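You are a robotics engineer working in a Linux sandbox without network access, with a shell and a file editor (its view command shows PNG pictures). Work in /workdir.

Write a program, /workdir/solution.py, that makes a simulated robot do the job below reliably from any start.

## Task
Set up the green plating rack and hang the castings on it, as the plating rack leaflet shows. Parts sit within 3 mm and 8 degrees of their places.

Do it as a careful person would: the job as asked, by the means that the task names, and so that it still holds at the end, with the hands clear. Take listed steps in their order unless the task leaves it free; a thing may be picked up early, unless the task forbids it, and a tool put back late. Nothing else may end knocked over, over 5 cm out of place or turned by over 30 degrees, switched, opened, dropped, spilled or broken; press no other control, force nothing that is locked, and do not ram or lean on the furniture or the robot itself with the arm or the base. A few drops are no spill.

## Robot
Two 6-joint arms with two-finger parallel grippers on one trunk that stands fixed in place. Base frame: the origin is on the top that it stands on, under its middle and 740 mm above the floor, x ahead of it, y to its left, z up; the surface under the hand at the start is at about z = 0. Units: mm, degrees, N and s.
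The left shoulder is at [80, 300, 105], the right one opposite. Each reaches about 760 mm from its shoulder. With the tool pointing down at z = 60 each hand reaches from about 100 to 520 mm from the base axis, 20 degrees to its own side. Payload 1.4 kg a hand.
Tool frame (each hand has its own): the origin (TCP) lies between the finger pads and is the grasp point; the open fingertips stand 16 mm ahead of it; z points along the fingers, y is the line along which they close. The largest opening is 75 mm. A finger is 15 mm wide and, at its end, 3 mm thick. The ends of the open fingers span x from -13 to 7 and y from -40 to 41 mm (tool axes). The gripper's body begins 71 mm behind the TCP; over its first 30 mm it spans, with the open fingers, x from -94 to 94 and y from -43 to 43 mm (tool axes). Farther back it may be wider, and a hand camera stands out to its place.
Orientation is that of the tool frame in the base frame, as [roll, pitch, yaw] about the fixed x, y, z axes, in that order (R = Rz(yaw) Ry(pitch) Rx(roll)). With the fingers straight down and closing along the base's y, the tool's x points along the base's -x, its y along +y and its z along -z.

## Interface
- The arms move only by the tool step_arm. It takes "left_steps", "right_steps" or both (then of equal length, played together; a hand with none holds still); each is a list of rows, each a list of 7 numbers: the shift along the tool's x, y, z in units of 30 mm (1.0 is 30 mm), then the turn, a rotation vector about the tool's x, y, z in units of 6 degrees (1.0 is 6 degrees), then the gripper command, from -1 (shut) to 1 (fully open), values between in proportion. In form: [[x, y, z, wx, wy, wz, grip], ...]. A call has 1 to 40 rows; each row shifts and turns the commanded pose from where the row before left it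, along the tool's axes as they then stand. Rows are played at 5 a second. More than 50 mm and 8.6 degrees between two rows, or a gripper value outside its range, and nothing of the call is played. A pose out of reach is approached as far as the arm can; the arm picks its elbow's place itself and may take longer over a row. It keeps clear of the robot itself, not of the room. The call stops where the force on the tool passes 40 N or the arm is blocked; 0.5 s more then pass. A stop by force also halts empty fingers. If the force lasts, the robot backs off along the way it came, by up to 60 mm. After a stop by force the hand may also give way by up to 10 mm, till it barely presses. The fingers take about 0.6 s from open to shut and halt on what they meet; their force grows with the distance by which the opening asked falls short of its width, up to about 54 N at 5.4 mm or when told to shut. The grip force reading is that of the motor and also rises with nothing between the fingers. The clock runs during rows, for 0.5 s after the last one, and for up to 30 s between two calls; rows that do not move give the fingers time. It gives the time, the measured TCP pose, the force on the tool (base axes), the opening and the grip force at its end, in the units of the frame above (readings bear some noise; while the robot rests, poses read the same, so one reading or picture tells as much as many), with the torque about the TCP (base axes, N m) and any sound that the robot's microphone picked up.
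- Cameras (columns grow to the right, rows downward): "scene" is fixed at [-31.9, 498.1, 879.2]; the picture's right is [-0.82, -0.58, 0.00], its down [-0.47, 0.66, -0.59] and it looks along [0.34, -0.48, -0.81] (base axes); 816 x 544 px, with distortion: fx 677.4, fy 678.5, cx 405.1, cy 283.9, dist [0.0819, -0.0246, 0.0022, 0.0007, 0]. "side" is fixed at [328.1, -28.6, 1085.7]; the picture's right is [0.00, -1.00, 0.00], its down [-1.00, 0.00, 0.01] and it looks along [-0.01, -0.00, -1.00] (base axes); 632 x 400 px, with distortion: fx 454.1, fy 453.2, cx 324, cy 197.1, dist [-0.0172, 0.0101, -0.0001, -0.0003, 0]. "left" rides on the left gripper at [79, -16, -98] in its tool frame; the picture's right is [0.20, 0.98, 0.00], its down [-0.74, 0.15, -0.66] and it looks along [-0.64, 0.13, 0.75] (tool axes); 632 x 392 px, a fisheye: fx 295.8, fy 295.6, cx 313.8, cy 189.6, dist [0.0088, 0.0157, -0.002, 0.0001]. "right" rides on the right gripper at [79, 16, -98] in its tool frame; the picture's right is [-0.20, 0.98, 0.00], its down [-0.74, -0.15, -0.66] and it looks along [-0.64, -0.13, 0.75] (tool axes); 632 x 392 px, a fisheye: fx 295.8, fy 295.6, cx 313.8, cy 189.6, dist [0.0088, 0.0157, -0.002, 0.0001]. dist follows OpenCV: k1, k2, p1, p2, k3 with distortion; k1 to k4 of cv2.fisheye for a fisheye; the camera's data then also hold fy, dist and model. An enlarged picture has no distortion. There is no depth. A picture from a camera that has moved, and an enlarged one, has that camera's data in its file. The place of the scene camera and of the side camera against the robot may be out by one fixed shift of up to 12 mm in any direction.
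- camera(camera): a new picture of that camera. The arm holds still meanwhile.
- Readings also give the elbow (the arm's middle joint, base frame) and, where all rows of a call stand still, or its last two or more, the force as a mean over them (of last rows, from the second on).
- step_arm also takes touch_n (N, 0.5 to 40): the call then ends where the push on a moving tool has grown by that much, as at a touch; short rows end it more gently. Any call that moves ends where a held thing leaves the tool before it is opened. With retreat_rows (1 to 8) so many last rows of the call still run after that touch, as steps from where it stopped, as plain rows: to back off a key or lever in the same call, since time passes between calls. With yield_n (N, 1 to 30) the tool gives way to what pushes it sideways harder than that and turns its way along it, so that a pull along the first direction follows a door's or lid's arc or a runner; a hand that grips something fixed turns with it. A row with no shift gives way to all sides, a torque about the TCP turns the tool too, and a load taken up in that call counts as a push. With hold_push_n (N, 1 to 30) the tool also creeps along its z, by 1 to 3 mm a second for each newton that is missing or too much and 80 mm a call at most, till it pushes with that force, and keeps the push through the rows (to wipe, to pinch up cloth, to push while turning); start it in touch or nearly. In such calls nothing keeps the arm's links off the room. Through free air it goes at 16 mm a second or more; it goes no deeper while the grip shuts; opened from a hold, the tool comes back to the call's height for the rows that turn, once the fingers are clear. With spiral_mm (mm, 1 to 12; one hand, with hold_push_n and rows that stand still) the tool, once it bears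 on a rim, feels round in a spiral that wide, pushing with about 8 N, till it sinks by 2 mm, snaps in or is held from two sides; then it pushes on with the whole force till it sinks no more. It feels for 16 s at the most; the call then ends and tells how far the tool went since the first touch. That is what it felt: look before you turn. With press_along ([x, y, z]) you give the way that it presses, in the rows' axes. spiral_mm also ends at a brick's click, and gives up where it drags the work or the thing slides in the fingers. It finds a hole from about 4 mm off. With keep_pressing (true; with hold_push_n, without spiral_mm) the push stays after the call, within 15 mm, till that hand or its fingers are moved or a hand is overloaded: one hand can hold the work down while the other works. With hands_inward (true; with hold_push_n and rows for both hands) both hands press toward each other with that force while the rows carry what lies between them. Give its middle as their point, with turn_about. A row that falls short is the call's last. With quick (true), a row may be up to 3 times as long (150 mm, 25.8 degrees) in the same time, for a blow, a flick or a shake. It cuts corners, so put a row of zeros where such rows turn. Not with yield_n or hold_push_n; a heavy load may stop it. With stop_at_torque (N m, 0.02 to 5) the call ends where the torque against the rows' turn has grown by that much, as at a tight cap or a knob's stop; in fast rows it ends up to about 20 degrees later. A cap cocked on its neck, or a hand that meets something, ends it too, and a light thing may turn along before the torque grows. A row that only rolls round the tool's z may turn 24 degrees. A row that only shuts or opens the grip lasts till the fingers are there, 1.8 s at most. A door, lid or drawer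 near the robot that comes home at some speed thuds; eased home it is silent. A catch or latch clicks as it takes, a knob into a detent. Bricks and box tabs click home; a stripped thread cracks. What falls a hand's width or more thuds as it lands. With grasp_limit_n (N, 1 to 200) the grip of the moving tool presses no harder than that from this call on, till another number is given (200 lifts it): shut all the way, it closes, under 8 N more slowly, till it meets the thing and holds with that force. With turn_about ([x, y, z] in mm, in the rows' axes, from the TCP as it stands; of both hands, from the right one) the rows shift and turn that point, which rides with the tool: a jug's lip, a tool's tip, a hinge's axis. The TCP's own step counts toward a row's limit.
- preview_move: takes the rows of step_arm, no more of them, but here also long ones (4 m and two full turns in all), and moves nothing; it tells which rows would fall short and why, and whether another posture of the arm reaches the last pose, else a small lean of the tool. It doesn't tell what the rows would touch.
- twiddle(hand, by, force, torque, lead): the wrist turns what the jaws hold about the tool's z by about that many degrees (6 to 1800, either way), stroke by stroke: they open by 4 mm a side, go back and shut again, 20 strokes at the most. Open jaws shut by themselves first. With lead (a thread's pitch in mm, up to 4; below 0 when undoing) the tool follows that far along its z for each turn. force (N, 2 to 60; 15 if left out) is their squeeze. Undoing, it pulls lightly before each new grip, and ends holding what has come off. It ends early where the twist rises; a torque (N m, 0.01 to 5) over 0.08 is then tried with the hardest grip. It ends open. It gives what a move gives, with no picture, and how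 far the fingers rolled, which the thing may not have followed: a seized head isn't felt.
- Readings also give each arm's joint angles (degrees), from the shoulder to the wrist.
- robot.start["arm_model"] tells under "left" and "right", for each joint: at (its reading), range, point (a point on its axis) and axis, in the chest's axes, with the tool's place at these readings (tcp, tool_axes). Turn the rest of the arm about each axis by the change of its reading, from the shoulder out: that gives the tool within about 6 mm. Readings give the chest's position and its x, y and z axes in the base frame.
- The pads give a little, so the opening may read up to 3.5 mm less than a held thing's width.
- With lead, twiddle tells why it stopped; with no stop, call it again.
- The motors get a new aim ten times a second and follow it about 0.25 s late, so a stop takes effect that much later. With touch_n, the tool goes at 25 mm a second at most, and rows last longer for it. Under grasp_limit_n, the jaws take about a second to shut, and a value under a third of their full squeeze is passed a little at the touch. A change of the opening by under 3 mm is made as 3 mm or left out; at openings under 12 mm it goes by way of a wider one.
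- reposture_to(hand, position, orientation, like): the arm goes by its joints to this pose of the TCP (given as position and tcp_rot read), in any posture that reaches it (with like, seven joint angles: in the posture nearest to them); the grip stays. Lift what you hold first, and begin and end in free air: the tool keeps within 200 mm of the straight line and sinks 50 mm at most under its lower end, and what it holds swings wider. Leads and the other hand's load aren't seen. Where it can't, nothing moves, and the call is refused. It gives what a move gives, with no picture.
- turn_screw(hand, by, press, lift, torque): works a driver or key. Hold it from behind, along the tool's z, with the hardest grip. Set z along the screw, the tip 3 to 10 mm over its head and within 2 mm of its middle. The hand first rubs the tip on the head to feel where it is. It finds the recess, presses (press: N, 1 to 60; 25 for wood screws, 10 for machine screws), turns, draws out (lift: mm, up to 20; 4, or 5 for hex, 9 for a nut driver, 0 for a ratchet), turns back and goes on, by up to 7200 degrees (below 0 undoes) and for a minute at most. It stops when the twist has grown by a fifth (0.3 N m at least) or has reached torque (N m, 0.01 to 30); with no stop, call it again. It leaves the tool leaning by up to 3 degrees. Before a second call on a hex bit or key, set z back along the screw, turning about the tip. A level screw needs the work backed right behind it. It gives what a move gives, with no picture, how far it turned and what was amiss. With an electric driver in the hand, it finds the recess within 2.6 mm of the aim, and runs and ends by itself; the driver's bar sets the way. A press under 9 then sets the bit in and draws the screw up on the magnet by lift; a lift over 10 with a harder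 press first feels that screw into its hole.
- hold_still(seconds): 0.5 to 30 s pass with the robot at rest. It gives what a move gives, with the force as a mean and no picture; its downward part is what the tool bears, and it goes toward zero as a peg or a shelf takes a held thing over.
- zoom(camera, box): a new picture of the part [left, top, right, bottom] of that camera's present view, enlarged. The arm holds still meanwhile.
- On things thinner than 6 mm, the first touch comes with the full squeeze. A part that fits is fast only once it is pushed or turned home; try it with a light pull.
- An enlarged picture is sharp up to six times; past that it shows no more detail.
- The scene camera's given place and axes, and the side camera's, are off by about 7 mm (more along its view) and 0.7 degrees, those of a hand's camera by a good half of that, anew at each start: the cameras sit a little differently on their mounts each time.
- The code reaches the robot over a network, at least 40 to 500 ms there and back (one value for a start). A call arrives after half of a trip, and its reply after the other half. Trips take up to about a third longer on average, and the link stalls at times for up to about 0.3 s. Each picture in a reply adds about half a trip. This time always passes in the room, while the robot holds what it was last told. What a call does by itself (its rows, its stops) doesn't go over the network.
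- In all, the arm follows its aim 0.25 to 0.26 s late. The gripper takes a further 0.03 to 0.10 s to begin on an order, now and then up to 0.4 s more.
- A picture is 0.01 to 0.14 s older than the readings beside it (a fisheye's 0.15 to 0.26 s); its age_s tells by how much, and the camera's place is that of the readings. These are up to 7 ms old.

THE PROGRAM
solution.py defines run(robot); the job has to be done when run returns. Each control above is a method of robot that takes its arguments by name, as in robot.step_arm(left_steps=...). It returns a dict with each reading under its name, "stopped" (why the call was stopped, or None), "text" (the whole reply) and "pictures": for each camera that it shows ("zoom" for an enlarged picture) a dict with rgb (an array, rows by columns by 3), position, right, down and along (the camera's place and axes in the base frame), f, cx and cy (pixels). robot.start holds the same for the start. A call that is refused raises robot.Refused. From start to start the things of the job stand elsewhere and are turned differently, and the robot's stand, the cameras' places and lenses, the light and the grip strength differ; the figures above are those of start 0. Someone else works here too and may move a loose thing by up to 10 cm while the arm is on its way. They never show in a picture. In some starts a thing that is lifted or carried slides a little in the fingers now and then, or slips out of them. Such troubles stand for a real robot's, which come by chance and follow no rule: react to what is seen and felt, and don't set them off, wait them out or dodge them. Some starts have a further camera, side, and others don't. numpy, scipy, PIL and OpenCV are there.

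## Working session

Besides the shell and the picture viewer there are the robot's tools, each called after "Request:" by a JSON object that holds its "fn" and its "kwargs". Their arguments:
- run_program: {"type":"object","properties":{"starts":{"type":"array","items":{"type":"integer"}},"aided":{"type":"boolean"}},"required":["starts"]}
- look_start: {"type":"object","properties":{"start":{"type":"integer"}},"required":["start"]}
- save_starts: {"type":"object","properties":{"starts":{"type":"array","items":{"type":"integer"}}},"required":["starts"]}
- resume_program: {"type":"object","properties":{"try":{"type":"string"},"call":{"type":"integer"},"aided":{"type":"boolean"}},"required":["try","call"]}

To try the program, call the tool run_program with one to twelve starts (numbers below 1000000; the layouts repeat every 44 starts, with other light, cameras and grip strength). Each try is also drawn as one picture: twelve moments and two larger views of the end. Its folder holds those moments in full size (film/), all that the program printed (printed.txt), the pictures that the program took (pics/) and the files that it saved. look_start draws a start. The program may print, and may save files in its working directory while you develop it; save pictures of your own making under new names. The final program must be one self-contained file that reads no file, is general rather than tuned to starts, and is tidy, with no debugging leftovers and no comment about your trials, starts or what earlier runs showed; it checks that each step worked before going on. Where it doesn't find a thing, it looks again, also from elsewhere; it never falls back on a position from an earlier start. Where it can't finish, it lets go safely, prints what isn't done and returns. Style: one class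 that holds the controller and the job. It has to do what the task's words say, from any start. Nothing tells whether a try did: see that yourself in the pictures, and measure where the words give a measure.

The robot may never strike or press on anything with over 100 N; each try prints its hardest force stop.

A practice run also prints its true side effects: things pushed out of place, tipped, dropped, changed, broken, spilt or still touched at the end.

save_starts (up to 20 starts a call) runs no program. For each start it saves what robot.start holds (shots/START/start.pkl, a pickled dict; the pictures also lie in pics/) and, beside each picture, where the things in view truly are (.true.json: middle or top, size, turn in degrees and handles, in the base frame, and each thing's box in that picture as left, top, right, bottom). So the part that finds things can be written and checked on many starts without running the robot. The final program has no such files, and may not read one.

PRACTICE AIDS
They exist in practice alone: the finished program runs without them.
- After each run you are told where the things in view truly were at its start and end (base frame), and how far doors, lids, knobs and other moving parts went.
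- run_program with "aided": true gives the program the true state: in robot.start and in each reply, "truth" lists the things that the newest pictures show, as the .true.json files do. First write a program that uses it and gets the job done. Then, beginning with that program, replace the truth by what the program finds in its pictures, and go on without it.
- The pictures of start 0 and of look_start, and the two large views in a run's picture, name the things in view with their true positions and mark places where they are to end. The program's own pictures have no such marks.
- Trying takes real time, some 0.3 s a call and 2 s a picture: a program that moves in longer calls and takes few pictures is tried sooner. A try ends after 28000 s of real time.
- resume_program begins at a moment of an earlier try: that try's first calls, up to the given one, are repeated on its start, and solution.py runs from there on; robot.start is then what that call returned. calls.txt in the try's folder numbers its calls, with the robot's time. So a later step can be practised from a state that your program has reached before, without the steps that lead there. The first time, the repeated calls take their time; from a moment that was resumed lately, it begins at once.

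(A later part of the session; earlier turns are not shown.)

Request:
{"fn": "run_program", "kwargs": {"starts": [102,149,150,151,152,153,154,156,157,158,160,161], "aided": true}}

```text
start 102: the program ran to its end; ended at 1301 s after 644 calls; force stops 0; side effects: none; picture: runs/055_start102/film.png
truly, at the start (base frame, mm): plating rack frame middle [338.0, 87.0, 108.0], turned -95.0 degrees; pronged bar middle [312.0, 257.0, 9.0], turned -3.0 degrees; pronged bar middle [325.0, 318.0, 9.0], turned -4.0 degrees; pronged bar middle [273.0, 403.0, 9.0], turned -4.0 degrees; cast ring middle [303.0, -281.0, 12.0], turned 11.0 degrees; cast ring middle [170.0, -19.0, 12.0], turned 161.0 degrees; cast ring middle [202.0, -185.0, 12.0], turned 50.0 degrees; cast ring middle [206.0, -144.0, 12.0], turned -95.0 degrees; cast medium hoop middle [268.0, -158.0, 20.0], turned -93.0 degrees; cast medium hoop middle [308.0, -160.0, 20.0], turned -93.0 degrees; cast medium hoop middle [348.0, -162.0, 20.0], turned -93.0 degrees; cast medium hoop middle [388.0, -164.0, 20.0], turned -93.0 degrees; cast large hoop middle [271.0, -102.0, 23.0], turned -93.0 degrees; cast large hoop middle [311.0, -104.0, 23.0], turned -93.0 degrees; cast large hoop middle [351.0, -106.0, 23.0], turned -93.0 degrees; cast large hoop middle [391.0, -108.0, 23.0], turned -93.0 degrees
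truly, at the end (base frame, mm): plating rack frame middle [338.0, 87.0, 108.0], turned -95.0 degrees; pronged bar middle [267.0, 94.0, 71.0], turned -95.0 degrees; pronged bar middle [356.0, 87.0, 171.0], turned -95.0 degrees; pronged bar middle [312.0, 91.0, 121.0], turned -95.0 degrees; cast ring middle [347.0, 9.0, 155.0], turned 84.0 degrees; cast ring middle [361.0, 165.0, 155.0], turned -95.0 degrees; cast ring middle [352.0, 61.0, 155.0], turned 86.0 degrees; cast ring middle [356.0, 113.0, 155.0], turned -95.0 degrees; cast medium hoop middle [302.0, 13.0, 101.0], turned 86.0 degrees; cast medium hoop middle [312.0, 117.0, 101.0], turned -95.0 degrees; cast medium hoop middle [317.0, 168.0, 102.0], turned -94.0 degrees; cast medium hoop middle [308.0, 65.0, 101.0], turned -94.0 degrees; cast large hoop middle [272.0, 172.0, 48.0], turned -94.0 degrees; cast large hoop middle [257.0, 17.0, 48.0], turned -95.0 degrees; cast large hoop middle [268.0, 120.0, 48.0], turned -95.0 degrees; cast large hoop middle [262.0, 68.0, 48.0], turned -95.0 degrees
b0.6/1 b0.7/1 b0.9/2 r1.0/1 r1.3/1 r1.2/1 r1.5/1 m1.3/1 m0.9/1 m1.0/1 m1.1/2 l0.4/2 l1.4/2 l1.0/2 l0.9/2 h1.4/2 h1.1/2

start 149: the program ran to its end; ended at 1388 s after 632 calls; force stops 0; side effects: none; picture: runs/055_start149/film.png
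truly, at the start (base frame, mm): plating rack frame middle [379.0, 45.0, 108.0], turned -82.0 degrees; pronged bar middle [355.0, 222.0, 9.0], turned -1.0 degrees; pronged bar middle [344.0, 280.0, 9.0], turned 7.0 degrees; pronged bar middle [383.0, 359.0, 9.0], turned 10.0 degrees; cast ring middle [435.0, -319.0, 12.0], turned -16.0 degrees; cast ring middle [113.0, -61.0, 12.0], turned 75.0 degrees; cast ring middle [116.0, 53.0, 12.0], turned -159.0 degrees; cast ring middle [148.0, -186.0, 12.0], turned -123.0 degrees; cast medium hoop middle [315.0, -189.0, 20.0], turned -91.0 degrees; cast medium hoop middle [355.0, -189.0, 20.0], turned -91.0 degrees; cast medium hoop middle [395.0, -190.0, 20.0], turned -91.0 degrees; cast medium hoop middle [435.0, -190.0, 20.0], turned -91.0 degrees; cast large hoop middle [316.0, -133.0, 23.0], turned -91.0 degrees; cast large hoop middle [356.0, -133.0, 23.0], turned -91.0 degrees; cast large hoop middle [396.0, -134.0, 23.0], turned -91.0 degrees; cast large hoop middle [436.0, -134.0, 23.0], turned -91.0 degrees
truly, at the end (base frame, mm): plating rack frame middle [379.0, 45.0, 108.0], turned -82.0 degrees; pronged bar middle [353.0, 42.0, 121.0], turned -82.0 degrees; pronged bar middle [308.0, 36.0, 71.0], turned -82.0 degrees; pronged bar middle [397.0, 49.0, 171.0], turned -82.0 degrees; cast ring middle [399.0, 23.0, 155.0], turned -82.0 degrees; cast ring middle [392.0, 74.0, 155.0], turned -83.0 degrees; cast ring middle [384.0, 126.0, 155.0], turned 99.0 degrees; cast ring middle [405.0, -29.0, 155.0], turned -82.0 degrees; cast medium hoop middle [348.0, 67.0, 101.0], turned -81.0 degrees; cast medium hoop middle [340.0, 119.0, 102.0], turned -81.0 degrees; cast medium hoop middle [352.0, 15.0, 101.0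], turned -82.0 degrees; cast medium hoop middle [362.0, -36.0, 101.0], turned -83.0 degrees; cast large hoop middle [296.0, 113.0, 48.0], turned -80.0 degrees; cast large hoop middle [318.0, -41.0, 48.0], turned -83.0 degrees; cast large hoop middle [304.0, 61.0, 49.0], turned 99.0 degrees; cast large hoop middle [310.0, 9.0, 49.0], turned -81.0 degrees
b0.8/1 b0.1/1 b0.6/1 r1.0/1 r1.2/1 r1.1/1 r0.8/1 m0.9/1 m0.8/1 m1.9/1 m0.6/1 l1.4/2 l1.6/2 l1.6/2 l0.5/2 h1.6/3 h1.4/2

start 150: the program ran to its end; ended at 1675 s after 670 calls; force stops 0; side effects: none; picture: runs/055_start150/film.png
truly, at the start (base frame, mm): plating rack frame middle [392.0, -65.0, 108.0], turned -89.0 degrees; pronged bar middle [191.0, 115.0, 9.0], turned -179.0 degrees; pronged bar middle [354.0, 169.0, 9.0], turned 3.0 degrees; pronged bar middle [307.0, 244.0, 9.0], turned -11.0 degrees; cast ring middle [412.0, -475.0, 12.0], turned -45.0 degrees; cast ring middle [461.0, -416.0, 12.0], turned 52.0 degrees; cast ring middle [280.0, -103.0, 12.0], turned 68.0 degrees; cast ring middle [245.0, -209.0, 12.0], turned 114.0 degrees; cast medium hoop middle [315.0, -294.0, 20.0], turned -94.0 degrees; cast medium hoop middle [355.0, -297.0, 20.0], turned -94.0 degrees; cast medium hoop middle [394.0, -300.0, 20.0], turned -94.0 degrees; cast medium hoop middle [434.0, -303.0, 20.0], turned -94.0 degrees; cast large hoop middle [319.0, -238.0, 23.0], turned -94.0 degrees; cast large hoop middle [359.0, -241.0, 23.0], turned -94.0 degrees; cast large hoop middle [399.0, -244.0, 23.0], turned -94.0 degrees; cast large hoop middle [439.0, -248.0, 23.0], turned -94.0 degrees
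truly, at the end (base frame, mm): plating rack frame middle [392.0, -65.0, 108.0], turned -89.0 degrees; pronged bar middle [320.0, -68.0, 71.0], turned -89.0 degrees; pronged bar middle [365.0, -65.0, 121.0], turned -89.0 degrees; pronged bar middle [410.0, -66.0, 171.0], turned -89.0 degrees; cast ring middle [411.0, -143.0, 155.0], turned -90.0 degrees; cast ring middle [409.0, -92.0, 155.0], turned 91.0 degrees; cast ring middle [406.0, 13.0, 155.0], turned 92.0 degrees; cast ring middle [408.0, -40.0, 155.0], turned 93.0 degrees; cast medium hoop middle [366.0, -143.0, 102.0], turned -89.0 degrees; cast medium hoop middle [362.0, 13.0, 101.0], turned -88.0 degrees; cast medium hoop middle [362.0, -39.0, 101.0], turned -89.0 degrees; cast medium hoop middle [364.0, -91.0, 101.0], turned -88.0 degrees; cast large hoop middle [318.0, 11.0, 48.0], turned -88.0 degrees; cast large hoop middle [318.0, -145.0, 48.0], turned 90.0 degrees; cast large hoop middle [319.0, -41.0, 48.0], turned -90.0 degrees; cast large hoop middle [319.0, -93.0, 49.0], turned -90.0 degrees
b0.7/1 b1.0/1 b0.8/1 r0.7/1 r0.9/1 r0.8/0 r1.2/1 m0.8/1 m0.8/1 m1.0/1 m1.2/1 l1.0/2 l1.8/2 l1.0/1 l0.6/2 h1.6/3 h1.6/3

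start 151: the program ran to its end; ended at 1719 s after 733 calls; force stops 0; side effects: none; picture: runs/055_start151/film.png
truly, at the start (base frame, mm): plating rack frame middle [331.0, 88.0, 108.0], turned -82.0 degrees; pronged bar middle [339.0, 264.0, 9.0], turned -2.0 degrees; pronged bar middle [300.0, 320.0, 9.0], turned 0.0 degrees; pronged bar middle [361.0, 394.0, 9.0], turned 4.0 degrees; cast ring middle [318.0, -253.0, 12.0], turned 149.0 degrees; cast ring middle [429.0, -87.0, 12.0], turned 64.0 degrees; cast ring middle [420.0, -215.0, 12.0], turned 130.0 degrees; cast ring middle [199.0, -256.0, 12.0], turned -94.0 degrees; cast medium hoop middle [240.0, -147.0, 20.0], turned -90.0 degrees; cast medium hoop middle [280.0, -147.0, 20.0], turned -90.0 degrees; cast medium hoop middle [320.0, -147.0, 20.0], turned -90.0 degrees; cast medium hoop middle [360.0, -147.0, 20.0], turned -90.0 degrees; cast large hoop middle [240.0, -91.0, 23.0], turned -90.0 degrees; cast large hoop middle [280.0, -91.0, 23.0], turned -90.0 degrees; cast large hoop middle [320.0, -91.0, 23.0], turned -90.0 degrees; cast large hoop middle [360.0, -91.0, 23.0], turned -90.0 degrees
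truly, at the end (base frame, mm): plating rack frame middle [301.0, 87.0, 108.0], turned -80.0 degrees; pronged bar middle [275.0, 84.0, 121.0], turned -80.0 degrees; pronged bar middle [319.0, 91.0, 171.0], turned -80.0 degrees; pronged bar middle [230.0, 76.0, 71.0], turned -80.0 degrees; cast ring middle [304.0, 168.0, 155.0], turned 100.0 degrees; cast ring middle [331.0, 14.0, 155.0], turned -80.0 degrees; cast ring middle [312.0, 117.0, 155.0], turned 100.0 degrees; cast ring middle [322.0, 65.0, 155.0], turned -81.0 degrees; cast medium hoop middle [269.0, 109.0, 101.0], turned -81.0 degrees; cast medium hoop middle [277.0, 58.0, 101.0], turned -82.0 degrees; cast medium hoop middle [287.0, 7.0, 101.0], turned -82.0 degrees; cast medium hoop middle [260.0, 160.0, 101.0], turned -80.0 degrees; cast large hoop middle [216.0, 152.0, 48.0], turned -79.0 degrees; cast large hoop middle [242.0, -1.0, 48.0], turned -82.0 degrees; cast large hoop middle [225.0, 102.0, 49.0], turned -82.0 degrees; cast large hoop middle [234.0, 50.0, 49.0], turned 101.0 degrees
b0.8/1 b0.7/1 b0.5/2 r0.7/1 r1.2/1 r0.5/1 r0.7/1 m0.8/1 m0.9/1 m0.9/1 m0.9/1 l0.9/2 l0.9/2 l1.6/2 l1.4/2 h1.5/4 h1.3/2

start 152: the program ran to its end; ended at 1652 s after 694 calls; force stops 0; side effects: none; picture: runs/055_start152/film.png
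truly, at the start (base frame, mm): plating rack frame middle [386.0, 100.0, 108.0], turned -85.0 degrees; pronged bar middle [292.0, 272.0, 9.0], turned 0.0 degrees; pronged bar middle [406.0, 326.0, 9.0], turned -1.0 degrees; pronged bar middle [289.0, 395.0, 9.0], turned 7.0 degrees; cast ring middle [148.0, -107.0, 12.0], turned -19.0 degrees; cast ring middle [152.0, -39.0, 12.0], turned 30.0 degrees; cast ring middle [470.0, -89.0, 12.0], turned -61.0 degrees; cast ring middle [210.0, -75.0, 12.0], turned 96.0 degrees; cast medium hoop middle [282.0, -130.0, 20.0], turned -89.0 degrees; cast medium hoop middle [322.0, -129.0, 20.0], turned -89.0 degrees; cast medium hoop middle [362.0, -128.0, 20.0], turned -89.0 degrees; cast medium hoop middle [402.0, -128.0, 20.0], turned -89.0 degrees; cast large hoop middle [281.0, -74.0, 23.0], turned -89.0 degrees; cast large hoop middle [321.0, -73.0, 23.0], turned -89.0 degrees; cast large hoop middle [361.0, -72.0, 23.0], turned -89.0 degrees; cast large hoop middle [401.0, -72.0, 23.0], turned -89.0 degrees
truly, at the end (base frame, mm): plating rack frame middle [386.0, 100.0, 108.0], turned -85.0 degrees; pronged bar middle [359.0, 98.0, 121.0], turned -85.0 degrees; pronged bar middle [314.0, 95.0, 71.0], turned -85.0 degrees; pronged bar middle [404.0, 102.0, 171.0], turned -85.0 degrees; cast ring middle [396.0, 180.0, 155.0], turned 96.0 degrees; cast ring middle [400.0, 127.0, 155.0], turned 95.0 degrees; cast ring middle [409.0, 24.0, 155.0], turned -85.0 degrees; cast ring middle [405.0, 76.0, 155.0], turned 95.0 degrees; cast medium hoop middle [351.0, 176.0, 101.0], turned -84.0 degrees; cast medium hoop middle [356.0, 124.0, 101.0], turned -85.0 degrees; cast medium hoop middle [359.0, 72.0, 101.0], turned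 -86.0 degrees; cast medium hoop middle [364.0, 21.0, 101.0], turned -86.0 degrees; cast large hoop middle [305.0, 172.0, 48.0], turned -83.0 degrees; cast large hoop middle [321.0, 17.0, 49.0], turned -86.0 degrees; cast large hoop middle [310.0, 121.0, 48.0], turned -85.0 degrees; cast large hoop middle [314.0, 68.0, 49.0], turned -86.0 degrees
b1.0/1 b0.7/1 b1.2/2 r1.6/2 r0.2/1 r0.8/1 r0.2/0 m1.2/1 m0.9/1 m0.8/1 m0.7/1 l0.4/2 l1.8/3 l1.2/3 l0.5/2 h1.5/3 h1.3/3

start 153: the program ran to its end; ended at 1504 s after 651 calls; force stops 0; side effects: none; picture: runs/055_start153/film.png
truly, at the start (base frame, mm): plating rack frame middle [390.0, 40.0, 108.0], turned -90.0 degrees; pronged bar middle [420.0, 209.0, 9.0], turned -5.0 degrees; pronged bar middle [307.0, 268.0, 9.0], turned -1.0 degrees; pronged bar middle [267.0, 318.0, 9.0], turned -1.0 degrees; cast ring middle [157.0, -177.0, 12.0], turned 105.0 degrees; cast ring middle [452.0, -118.0, 12.0], turned 30.0 degrees; cast ring middle [128.0, -51.0, 12.0], turned -68.0 degrees; cast ring middle [446.0, -346.0, 12.0], turned 41.0 degrees; cast medium hoop middle [308.0, -224.0, 20.0], turned -95.0 degrees; cast medium hoop middle [348.0, -227.0, 20.0], turned -95.0 degrees; cast medium hoop middle [388.0, -230.0, 20.0], turned -95.0 degrees; cast medium hoop middle [427.0, -234.0, 20.0], turned -95.0 degrees; cast large hoop middle [312.0, -168.0, 23.0], turned -95.0 degrees; cast large hoop middle [352.0, -171.0, 23.0], turned -95.0 degrees; cast large hoop middle [392.0, -175.0, 23.0], turned -95.0 degrees; cast large hoop middle [432.0, -178.0, 23.0], turned -95.0 degrees
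truly, at the end (base frame, mm): plating rack frame middle [390.0, 40.0, 108.0], turned -90.0 degrees; pronged bar middle [319.0, 41.0, 71.0], turned -90.0 degrees; pronged bar middle [364.0, 41.0, 121.0], turned -90.0 degrees; pronged bar middle [409.0, 40.0, 171.0], turned -90.0 degrees; cast ring middle [408.0, 66.0, 155.0], turned -91.0 degrees; cast ring middle [407.0, -38.0, 155.0], turned 85.0 degrees; cast ring middle [405.0, 118.0, 155.0], turned 90.0 degrees; cast ring middle [407.0, 14.0, 155.0], turned -90.0 degrees; cast medium hoop middle [362.0, 67.0, 101.0], turned -89.0 degrees; cast medium hoop middle [363.0, 119.0, 101.0], turned -89.0 degrees; cast medium hoop middle [362.0, 15.0, 101.0], turned -91.0 degrees; cast medium hoop middle [362.0, -37.0, 101.0], turned -90.0 degrees; cast large hoop middle [316.0, 118.0, 48.0], turned -89.0 degrees; cast large hoop middle [318.0, -37.0, 49.0], turned -91.0 degrees; cast large hoop middle [318.0, 67.0, 48.0], turned -91.0 degrees; cast large hoop middle [317.0, 14.0, 49.0], turned -89.0 degrees
b0.7/1 b0.6/1 b0.8/2 r1.6/2 r1.2/0 r0.4/0 r0.6/1 m1.1/1 m0.9/1 m0.7/1 m0.4/1 l0.5/2 l2.1/2 l1.5/2 l0.9/1 h1.5/2 h1.2/2

start 154: the program ran to its end; ended at 1623 s after 658 calls; force stops 0; side effects: none; picture: runs/055_start154/film.png
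truly, at the start (base frame, mm): plating rack frame middle [390.0, 40.0, 108.0], turned -90.0 degrees; pronged bar middle [270.0, 203.0, 9.0], turned -1.0 degrees; pronged bar middle [331.0, 301.0, 9.0], turned 0.0 degrees; pronged bar middle [379.0, 361.0, 9.0], turned -173.0 degrees; cast ring middle [473.0, -241.0, 12.0], turned -123.0 degrees; cast ring middle [458.0, -129.0, 12.0], turned 21.0 degrees; cast ring middle [413.0, -338.0, 12.0], turned -103.0 degrees; cast ring middle [484.0, -192.0, 12.0], turned -99.0 degrees; cast medium hoop middle [290.0, -197.0, 20.0], turned -90.0 degrees; cast medium hoop middle [330.0, -197.0, 20.0], turned -90.0 degrees; cast medium hoop middle [370.0, -197.0, 20.0], turned -90.0 degrees; cast medium hoop middle [410.0, -197.0, 20.0], turned -90.0 degrees; cast large hoop middle [290.0, -141.0, 23.0], turned -90.0 degrees; cast large hoop middle [330.0, -141.0, 23.0], turned -90.0 degrees; cast large hoop middle [370.0, -141.0, 23.0], turned -90.0 degrees; cast large hoop middle [410.0, -141.0, 23.0], turned -90.0 degrees
truly, at the end (base frame, mm): plating rack frame middle [390.0, 40.0, 108.0], turned -90.0 degrees; pronged bar middle [319.0, 40.0, 71.0], turned -90.0 degrees; pronged bar middle [364.0, 41.0, 121.0], turned -90.0 degrees; pronged bar middle [409.0, 41.0, 171.0], turned -90.0 degrees; cast ring middle [407.0, 15.0, 155.0], turned 90.0 degrees; cast ring middle [406.0, 67.0, 155.0], turned -90.0 degrees; cast ring middle [406.0, 119.0, 155.0], turned -89.0 degrees; cast ring middle [408.0, -37.0, 155.0], turned -90.0 degrees; cast medium hoop middle [362.0, -37.0, 101.0], turned -90.0 degrees; cast medium hoop middle [362.0, 119.0, 101.0], turned -90.0 degrees; cast medium hoop middle [362.0, 67.0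, 101.0], turned -90.0 degrees; cast medium hoop middle [363.0, 15.0, 101.0], turned -89.0 degrees; cast large hoop middle [316.0, -38.0, 49.0], turned -93.0 degrees; cast large hoop middle [317.0, 118.0, 48.0], turned -89.0 degrees; cast large hoop middle [317.0, 67.0, 48.0], turned -90.0 degrees; cast large hoop middle [317.0, 15.0, 49.0], turned -91.0 degrees
b0.2/0 b0.7/1 b1.3/1 r1.1/1 r0.9/1 r0.9/1 r1.5/0 m1.0/1 m1.1/1 m1.5/1 m0.8/1 l0.5/2 l0.6/2 l0.5/2 l0.5/1 h1.5/3 h1.4/3

start 156: the program ran to its end; ended at 1280 s after 602 calls; force stops 0; side effects: none; picture: runs/055_start156/film.png
truly, at the start (base frame, mm): plating rack frame middle [390.0, 4.0, 108.0], turned -93.0 degrees; pronged bar middle [410.0, 172.0, 9.0], turned 2.0 degrees; pronged bar middle [350.0, 220.0, 9.0], turned 0.0 degrees; pronged bar middle [495.0, 292.0, 9.0], turned -166.0 degrees; cast ring middle [237.0, -324.0, 12.0], turned -1.0 degrees; cast ring middle [193.0, -170.0, 12.0], turned 120.0 degrees; cast ring middle [382.0, -408.0, 12.0], turned -93.0 degrees; cast ring middle [334.0, -410.0, 12.0], turned 120.0 degrees; cast medium hoop middle [327.0, -224.0, 20.0], turned -105.0 degrees; cast medium hoop middle [366.0, -235.0, 20.0], turned -105.0 degrees; cast medium hoop middle [404.0, -246.0, 20.0], turned -105.0 degrees; cast medium hoop middle [443.0, -256.0, 20.0], turned -105.0 degrees; cast large hoop middle [342.0, -170.0, 23.0], turned -105.0 degrees; cast large hoop middle [380.0, -181.0, 23.0], turned -105.0 degrees; cast large hoop middle [419.0, -192.0, 23.0], turned -105.0 degrees; cast large hoop middle [458.0, -202.0, 23.0], turned -105.0 degrees
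truly, at the end (base frame, mm): plating rack frame middle [390.0, 4.0, 108.0], turned -93.0 degrees; pronged bar middle [364.0, 6.0, 121.0], turned -93.0 degrees; pronged bar middle [319.0, 8.0, 71.0], turned -93.0 degrees; pronged bar middle [409.0, 2.0, 171.0], turned -93.0 degrees; cast ring middle [409.0, 28.0, 155.0], turned 87.0 degrees; cast ring middle [404.0, -76.0, 155.0], turned -95.0 degrees; cast ring middle [412.0, 80.0, 155.0], turned -93.0 degrees; cast ring middle [405.0, -24.0, 155.0], turned 86.0 degrees; cast medium hoop middle [366.0, 84.0, 101.0], turned -92.0 degrees; cast medium hoop middle [363.0, 32.0, 101.0], turned -93.0 degrees; cast medium hoop middle [360.0, -20.0, 101.0], turned -92.0 degrees; cast medium hoop middle [358.0, -72.0, 101.0], turned -93.0 degrees; cast large hoop middle [315.0, -19.0, 48.0], turned -96.0 degrees; cast large hoop middle [318.0, 34.0, 48.0], turned -93.0 degrees; cast large hoop middle [321.0, 86.0, 48.0], turned -91.0 degrees; cast large hoop middle [314.0, -71.0, 48.0], turned -94.0 degrees
b0.2/0 b0.8/0 b1.2/1 r1.8/1 r1.5/1 r0.9/1 r1.8/1 m0.4/1 m0.8/1 m0.5/1 m0.6/1 l0.2/2 l1.1/2 l0.8/2 l1.2/1 h1.5/2 h1.5/3

start 157: the program ran to its end; ended at 1686 s after 693 calls; force stops 0; side effects: none; picture: runs/055_start157/film.png
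truly, at the start (base frame, mm): plating rack frame middle [340.0, 90.0, 108.0], turned -90.0 degrees; pronged bar middle [279.0, 262.0, 9.0], turned -1.0 degrees; pronged bar middle [268.0, 318.0, 9.0], turned -2.0 degrees; pronged bar middle [227.0, 400.0, 9.0], turned -16.0 degrees; cast ring middle [419.0, -131.0, 12.0], turned 46.0 degrees; cast ring middle [93.0, -54.0, 12.0], turned 47.0 degrees; cast ring middle [414.0, -193.0, 12.0], turned 178.0 degrees; cast ring middle [351.0, -261.0, 12.0], turned 157.0 degrees; cast medium hoop middle [217.0, -143.0, 20.0], turned -85.0 degrees; cast medium hoop middle [257.0, -139.0, 20.0], turned -85.0 degrees; cast medium hoop middle [296.0, -136.0, 20.0], turned -85.0 degrees; cast medium hoop middle [336.0, -133.0, 20.0], turned -85.0 degrees; cast large hoop middle [212.0, -87.0, 23.0], turned -85.0 degrees; cast large hoop middle [252.0, -84.0, 23.0], turned -85.0 degrees; cast large hoop middle [292.0, -80.0, 23.0], turned -85.0 degrees; cast large hoop middle [332.0, -77.0, 23.0], turned -85.0 degrees
truly, at the end (base frame, mm): plating rack frame middle [340.0, 90.0, 108.0], turned -90.0 degrees; pronged bar middle [269.0, 91.0, 71.0], turned -90.0 degrees; pronged bar middle [359.0, 91.0, 171.0], turned -90.0 degrees; pronged bar middle [314.0, 91.0, 121.0], turned -90.0 degrees; cast ring middle [358.0, 13.0, 155.0], turned -89.0 degrees; cast ring middle [357.0, 169.0, 155.0], turned -89.0 degrees; cast ring middle [356.0, 65.0, 155.0], turned 89.0 degrees; cast ring middle [357.0, 117.0, 155.0], turned 91.0 degrees; cast medium hoop middle [312.0, 13.0, 101.0], turned -91.0 degrees; cast medium hoop middle [311.0, 65.0, 101.0], turned -90.0 degrees; cast medium hoop middle [312.0, 169.0, 101.0], turned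 -88.0 degrees; cast medium hoop middle [312.0, 117.0, 101.0], turned -90.0 degrees; cast large hoop middle [266.0, 169.0, 48.0], turned -87.0 degrees; cast large hoop middle [267.0, 12.0, 48.0], turned -93.0 degrees; cast large hoop middle [266.0, 117.0, 48.0], turned -90.0 degrees; cast large hoop middle [267.0, 65.0, 48.0], turned -90.0 degrees
b1.0/1 b0.7/0 b0.7/2 r0.9/0 r1.1/1 r0.8/1 r1.1/2 m0.5/2 m0.7/1 m1.1/0 m0.8/1 l1.2/2 l0.8/2 l1.0/2 l1.2/2 h1.4/3 h1.1/3

start 158: the program ran to its end; ended at 1806 s after 689 calls; force stops 0; side effects: none; picture: runs/055_start158/film.png
truly, at the start (base frame, mm): plating rack frame middle [387.0, 33.0, 108.0], turned -85.0 degrees; pronged bar middle [333.0, 203.0, 9.0], turned 3.0 degrees; pronged bar middle [352.0, 259.0, 9.0], turned 3.0 degrees; pronged bar middle [241.0, 356.0, 9.0], turned -10.0 degrees; cast ring middle [237.0, -336.0, 12.0], turned 43.0 degrees; cast ring middle [131.0, -155.0, 12.0], turned 53.0 degrees; cast ring middle [458.0, -152.0, 12.0], turned 135.0 degrees; cast ring middle [189.0, -234.0, 12.0], turned -36.0 degrees; cast medium hoop middle [257.0, -222.0, 20.0], turned -94.0 degrees; cast medium hoop middle [297.0, -225.0, 20.0], turned -94.0 degrees; cast medium hoop middle [337.0, -227.0, 20.0], turned -94.0 degrees; cast medium hoop middle [377.0, -230.0, 20.0], turned -94.0 degrees; cast large hoop middle [261.0, -166.0, 23.0], turned -94.0 degrees; cast large hoop middle [301.0, -169.0, 23.0], turned -94.0 degrees; cast large hoop middle [341.0, -172.0, 23.0], turned -94.0 degrees; cast large hoop middle [381.0, -174.0, 23.0], turned -94.0 degrees
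truly, at the end (base frame, mm): plating rack frame middle [387.0, 33.0, 108.0], turned -85.0 degrees; pronged bar middle [316.0, 28.0, 71.0], turned -85.0 degrees; pronged bar middle [361.0, 32.0, 121.0], turned -85.0 degrees; pronged bar middle [406.0, 34.0, 171.0], turned -85.0 degrees; cast ring middle [403.0, 60.0, 155.0], turned 94.0 degrees; cast ring middle [406.0, 8.0, 155.0], turned -86.0 degrees; cast ring middle [412.0, -43.0, 155.0], turned 94.0 degrees; cast ring middle [398.0, 112.0, 155.0], turned 95.0 degrees; cast medium hoop middle [366.0, -46.0, 101.0], turned 91.0 degrees; cast medium hoop middle [357.0, 58.0, 101.0], turned -85.0 degrees; cast medium hoop middle [353.0, 110.0, 101.0], turned -84.0 degrees; cast medium hoop middle [361.0, 6.0, 101.0], turned -84.0 degrees; cast large hoop middle [321.0, -50.0, 48.0], turned -89.0 degrees; cast large hoop middle [309.0, 105.0, 48.0], turned -84.0 degrees; cast large hoop middle [313.0, 53.0, 48.0], turned -85.0 degrees; cast large hoop middle [317.0, 3.0, 48.0], turned -86.0 degrees
b1.3/0 b1.4/1 b1.1/1 r1.0/2 r1.2/2 r0.7/1 r1.1/2 m1.2/1 m0.8/0 m0.7/1 m0.7/1 l1.3/1 l0.8/1 l0.8/0 l1.5/1 h1.7/3 h1.5/3

start 160: the program ran to its end; ended at 1407 s after 625 calls; force stops 0; side effects: none; picture: runs/055_start160/film.png
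truly, at the start (base frame, mm): plating rack frame middle [395.0, 90.0, 108.0], turned -88.0 degrees; pronged bar middle [383.0, 268.0, 9.0], turned -4.0 degrees; pronged bar middle [399.0, 338.0, 9.0], turned 7.0 degrees; pronged bar middle [292.0, 428.0, 9.0], turned 0.0 degrees; cast ring middle [472.0, -81.0, 12.0], turned -27.0 degrees; cast ring middle [191.0, -112.0, 12.0], turned -178.0 degrees; cast ring middle [418.0, -269.0, 12.0], turned -174.0 degrees; cast ring middle [405.0, -314.0, 12.0], turned -66.0 degrees; cast medium hoop middle [294.0, -145.0, 20.0], turned -87.0 degrees; cast medium hoop middle [334.0, -143.0, 20.0], turned -87.0 degrees; cast medium hoop middle [374.0, -141.0, 20.0], turned -87.0 degrees; cast medium hoop middle [414.0, -139.0, 20.0], turned -87.0 degrees; cast large hoop middle [291.0, -89.0, 23.0], turned -87.0 degrees; cast large hoop middle [331.0, -87.0, 23.0], turned -87.0 degrees; cast large hoop middle [371.0, -85.0, 23.0], turned -87.0 degrees; cast large hoop middle [411.0, -83.0, 23.0], turned -87.0 degrees
truly, at the end (base frame, mm): plating rack frame middle [395.0, 90.0, 108.0], turned -88.0 degrees; pronged bar middle [324.0, 88.0, 71.0], turned -88.0 degrees; pronged bar middle [369.0, 90.0, 121.0], turned -88.0 degrees; pronged bar middle [414.0, 91.0, 171.0], turned -88.0 degrees; cast ring middle [415.0, 65.0, 155.0], turned -87.0 degrees; cast ring middle [410.0, 169.0, 155.0], turned -87.0 degrees; cast ring middle [417.0, 13.0, 155.0], turned -89.0 degrees; cast ring middle [412.0, 116.0, 155.0], turned -87.0 degrees; cast medium hoop middle [365.0, 168.0, 101.0], turned -86.0 degrees; cast medium hoop middle [365.0, 116.0, 101.0], turned -89.0 degrees; cast medium hoop middle [369.0, 64.0, 101.0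], turned -88.0 degrees; cast medium hoop middle [370.0, 12.0, 101.0], turned -89.0 degrees; cast large hoop middle [319.0, 167.0, 48.0], turned -86.0 degrees; cast large hoop middle [325.0, 11.0, 48.0], turned -89.0 degrees; cast large hoop middle [321.0, 115.0, 48.0], turned -91.0 degrees; cast large hoop middle [323.0, 62.0, 49.0], turned 92.0 degrees
b1.0/1 b0.6/1 b0.7/1 r1.7/1 r1.2/0 r1.8/0 r1.8/0 m1.2/1 m0.8/1 m1.2/0 m0.9/0 l1.5/2 l1.0/2 l1.2/2 l0.8/1 h1.4/3 h1.3/3

start 161: the program ran to its end; ended at 1283 s after 591 calls; force stops 0; side effects: none; picture: runs/055_start161/film.png
truly, at the start (base frame, mm): plating rack frame middle [380.0, 52.0, 108.0], turned -94.0 degrees; pronged bar middle [350.0, 214.0, 9.0], turned 0.0 degrees; pronged bar middle [370.0, 268.0, 9.0], turned 1.0 degrees; pronged bar middle [488.0, 337.0, 9.0], turned -7.0 degrees; cast ring middle [194.0, -52.0, 12.0], turned -7.0 degrees; cast ring middle [349.0, -379.0, 12.0], turned -9.0 degrees; cast ring middle [237.0, -178.0, 12.0], turned 70.0 degrees; cast ring middle [460.0, -352.0, 12.0], turned 106.0 degrees; cast medium hoop middle [316.0, -202.0, 20.0], turned -79.0 degrees; cast medium hoop middle [355.0, -195.0, 20.0], turned -79.0 degrees; cast medium hoop middle [395.0, -187.0, 20.0], turned -79.0 degrees; cast medium hoop middle [434.0, -180.0, 20.0], turned -79.0 degrees; cast large hoop middle [306.0, -147.0, 23.0], turned -79.0 degrees; cast large hoop middle [345.0, -140.0, 23.0], turned -79.0 degrees; cast large hoop middle [384.0, -132.0, 23.0], turned -79.0 degrees; cast large hoop middle [424.0, -125.0, 23.0], turned -79.0 degrees
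truly, at the end (base frame, mm): plating rack frame middle [380.0, 52.0, 108.0], turned -94.0 degrees; pronged bar middle [308.0, 58.0, 71.0], turned -94.0 degrees; pronged bar middle [353.0, 55.0, 121.0], turned -94.0 degrees; pronged bar middle [398.0, 51.0, 171.0], turned -94.0 degrees; cast ring middle [402.0, 129.0, 155.0], turned 85.0 degrees; cast ring middle [393.0, 25.0, 155.0], turned 85.0 degrees; cast ring middle [399.0, 77.0, 155.0], turned 85.0 degrees; cast ring middle [392.0, -27.0, 155.0], turned 85.0 degrees; cast medium hoop middle [356.0, 133.0, 101.0], turned -93.0 degrees; cast medium hoop middle [353.0, 81.0, 101.0], turned -94.0 degrees; cast medium hoop middle [350.0, 29.0, 101.0], turned -94.0 degrees; cast medium hoop middle [346.0, -23.0, 101.0], turned -94.0 degrees; cast large hoop middle [311.0, 136.0, 48.0], turned -93.0 degrees; cast large hoop middle [300.0, -19.0, 48.0], turned -95.0 degrees; cast large hoop middle [308.0, 84.0, 48.0], turned -94.0 degrees; cast large hoop middle [306.0, 33.0, 48.0], turned -94.0 degrees
b0.9/1 b0.7/1 b0.5/2 r0.5/1 r0.8/1 r0.9/1 r2.0/1 m1.8/1 m0.8/2 m0.7/1 m0.8/1 l1.4/1 l1.2/1 l1.3/1 l1.7/1 h1.5/2 h1.5/2
```

```bash
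cd /workdir; for n in 102 149 150 151 152 153 154 156 157 158 160 161; do echo -n "$n: "; ./lg.sh 55.$n | grep -E "PRINT|BLOCKED|take_out|look_closer|shift_cast|text" | grep -v "head pan, tilt: [^']*'\]" | grep -v "PRINT b[0-9]" | sed -E 's/ F \[.*//; s/ TRUE.*//; s/BLOCKED.*/B/' | cut -c1-60 | tr '\n' ';' | cut -c1-400; echo; done; ls shots | sort -n | tr '\n' ' '; grep -l "NOSIDE" src/*; grep -n NOSIDE src/dbg.txt | cut -c1-200
```

```text
102: [97] PRINT the bar is not where it was ;

149: [602] B;

150: 
151: [310] shift_casting ring;[648] PRINT something is in the way of the hook ;

152: [562] text ['stopped in row 7 (left hand): the held thing le;[562] PRINT the left arm stopped: stopped in row 7 (left han;[675] shift_casting large hoop;

153: 
154: [157] B;

156: [184] B;[571] B;

157: [527] shift_casting large hoop;[610] PRINT the hook is not where it was ;

158: [140] text ['stopped in row 9 (left hand): the held thing le;[140] PRINT the left arm stopped: stopped in row 9 (left han;[166] PRINT the bar is not where it was ;

160: 
161: 
0 1 2 3 4 5 6 7 8 9 10 11 12 13 14 15 16 17 18 19 20 21 22 23 24 25 26 27 28 29 30 31 32 33 34 35 36 37 38 39 40 41 42 43 45 57 90 102 135 147 180 192 237 282 327 372 445 886 4407 8808 44009 88010 440011 880012 src/dbg.txt
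104:    if NOSIDE: robot.start['pictures'].pop('side',None)
```

Request:
{"fn": "save_starts", "kwargs": {"starts": [1003,2311,5077,9001,20456,45678,99991,123457,250001,333333,500017,640003,777777,888123,999999]}}

```text
shots/1003: start.pkl, pics/000_scene.true.json, pics/000_right.true.json, pics/000_left.true.json, pics/000_side.true.json
shots/2311: start.pkl, pics/000_scene.true.json, pics/000_right.true.json, pics/000_left.true.json, pics/000_side.true.json
shots/5077: start.pkl, pics/000_scene.true.json, pics/000_right.true.json, pics/000_left.true.json, pics/000_side.true.json
shots/9001: start.pkl, pics/000_scene.true.json, pics/000_right.true.json, pics/000_left.true.json, pics/000_side.true.json
shots/20456: start.pkl, pics/000_scene.true.json, pics/000_right.true.json, pics/000_left.true.json, pics/000_side.true.json
shots/45678: start.pkl, pics/000_scene.true.json, pics/000_right.true.json, pics/000_left.true.json, pics/000_side.true.json
shots/99991: start.pkl, pics/000_scene.true.json, pics/000_right.true.json, pics/000_left.true.json, pics/000_side.true.json
shots/123457: start.pkl, pics/000_scene.true.json, pics/000_right.true.json, pics/000_left.true.json, pics/000_side.true.json
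shots/250001: start.pkl, pics/000_scene.true.json, pics/000_right.true.json, pics/000_left.true.json, pics/000_side.true.json
shots/333333: start.pkl, pics/000_scene.true.json, pics/000_right.true.json, pics/000_left.true.json, pics/000_side.true.json
shots/500017: start.pkl, pics/000_scene.true.json, pics/000_right.true.json, pics/000_left.true.json, pics/000_side.true.json
shots/640003: start.pkl, pics/000_scene.true.json, pics/000_right.true.json, pics/000_left.true.json, pics/000_side.true.json
shots/777777: start.pkl, pics/000_scene.true.json, pics/000_right.true.json, pics/000_left.true.json, pics/000_side.true.json
shots/888123: start.pkl, pics/000_scene.true.json, pics/000_right.true.json, pics/000_left.true.json, pics/000_side.true.json
shots/999999: start.pkl, pics/000_scene.true.json, pics/000_right.true.json, pics/000_left.true.json, pics/000_side.true.json
```

```bash
cd /workdir && sed 's/NOSIDE=False/NOSIDE=True/' t.py > t7.py && ./mk.sh t7.py && tail -3 solution.py
```

```text
2547 solution.py
NOSIDE=True;MAXBAD=14;ATTEMPTS=10
def main(j):
    j.run()
```

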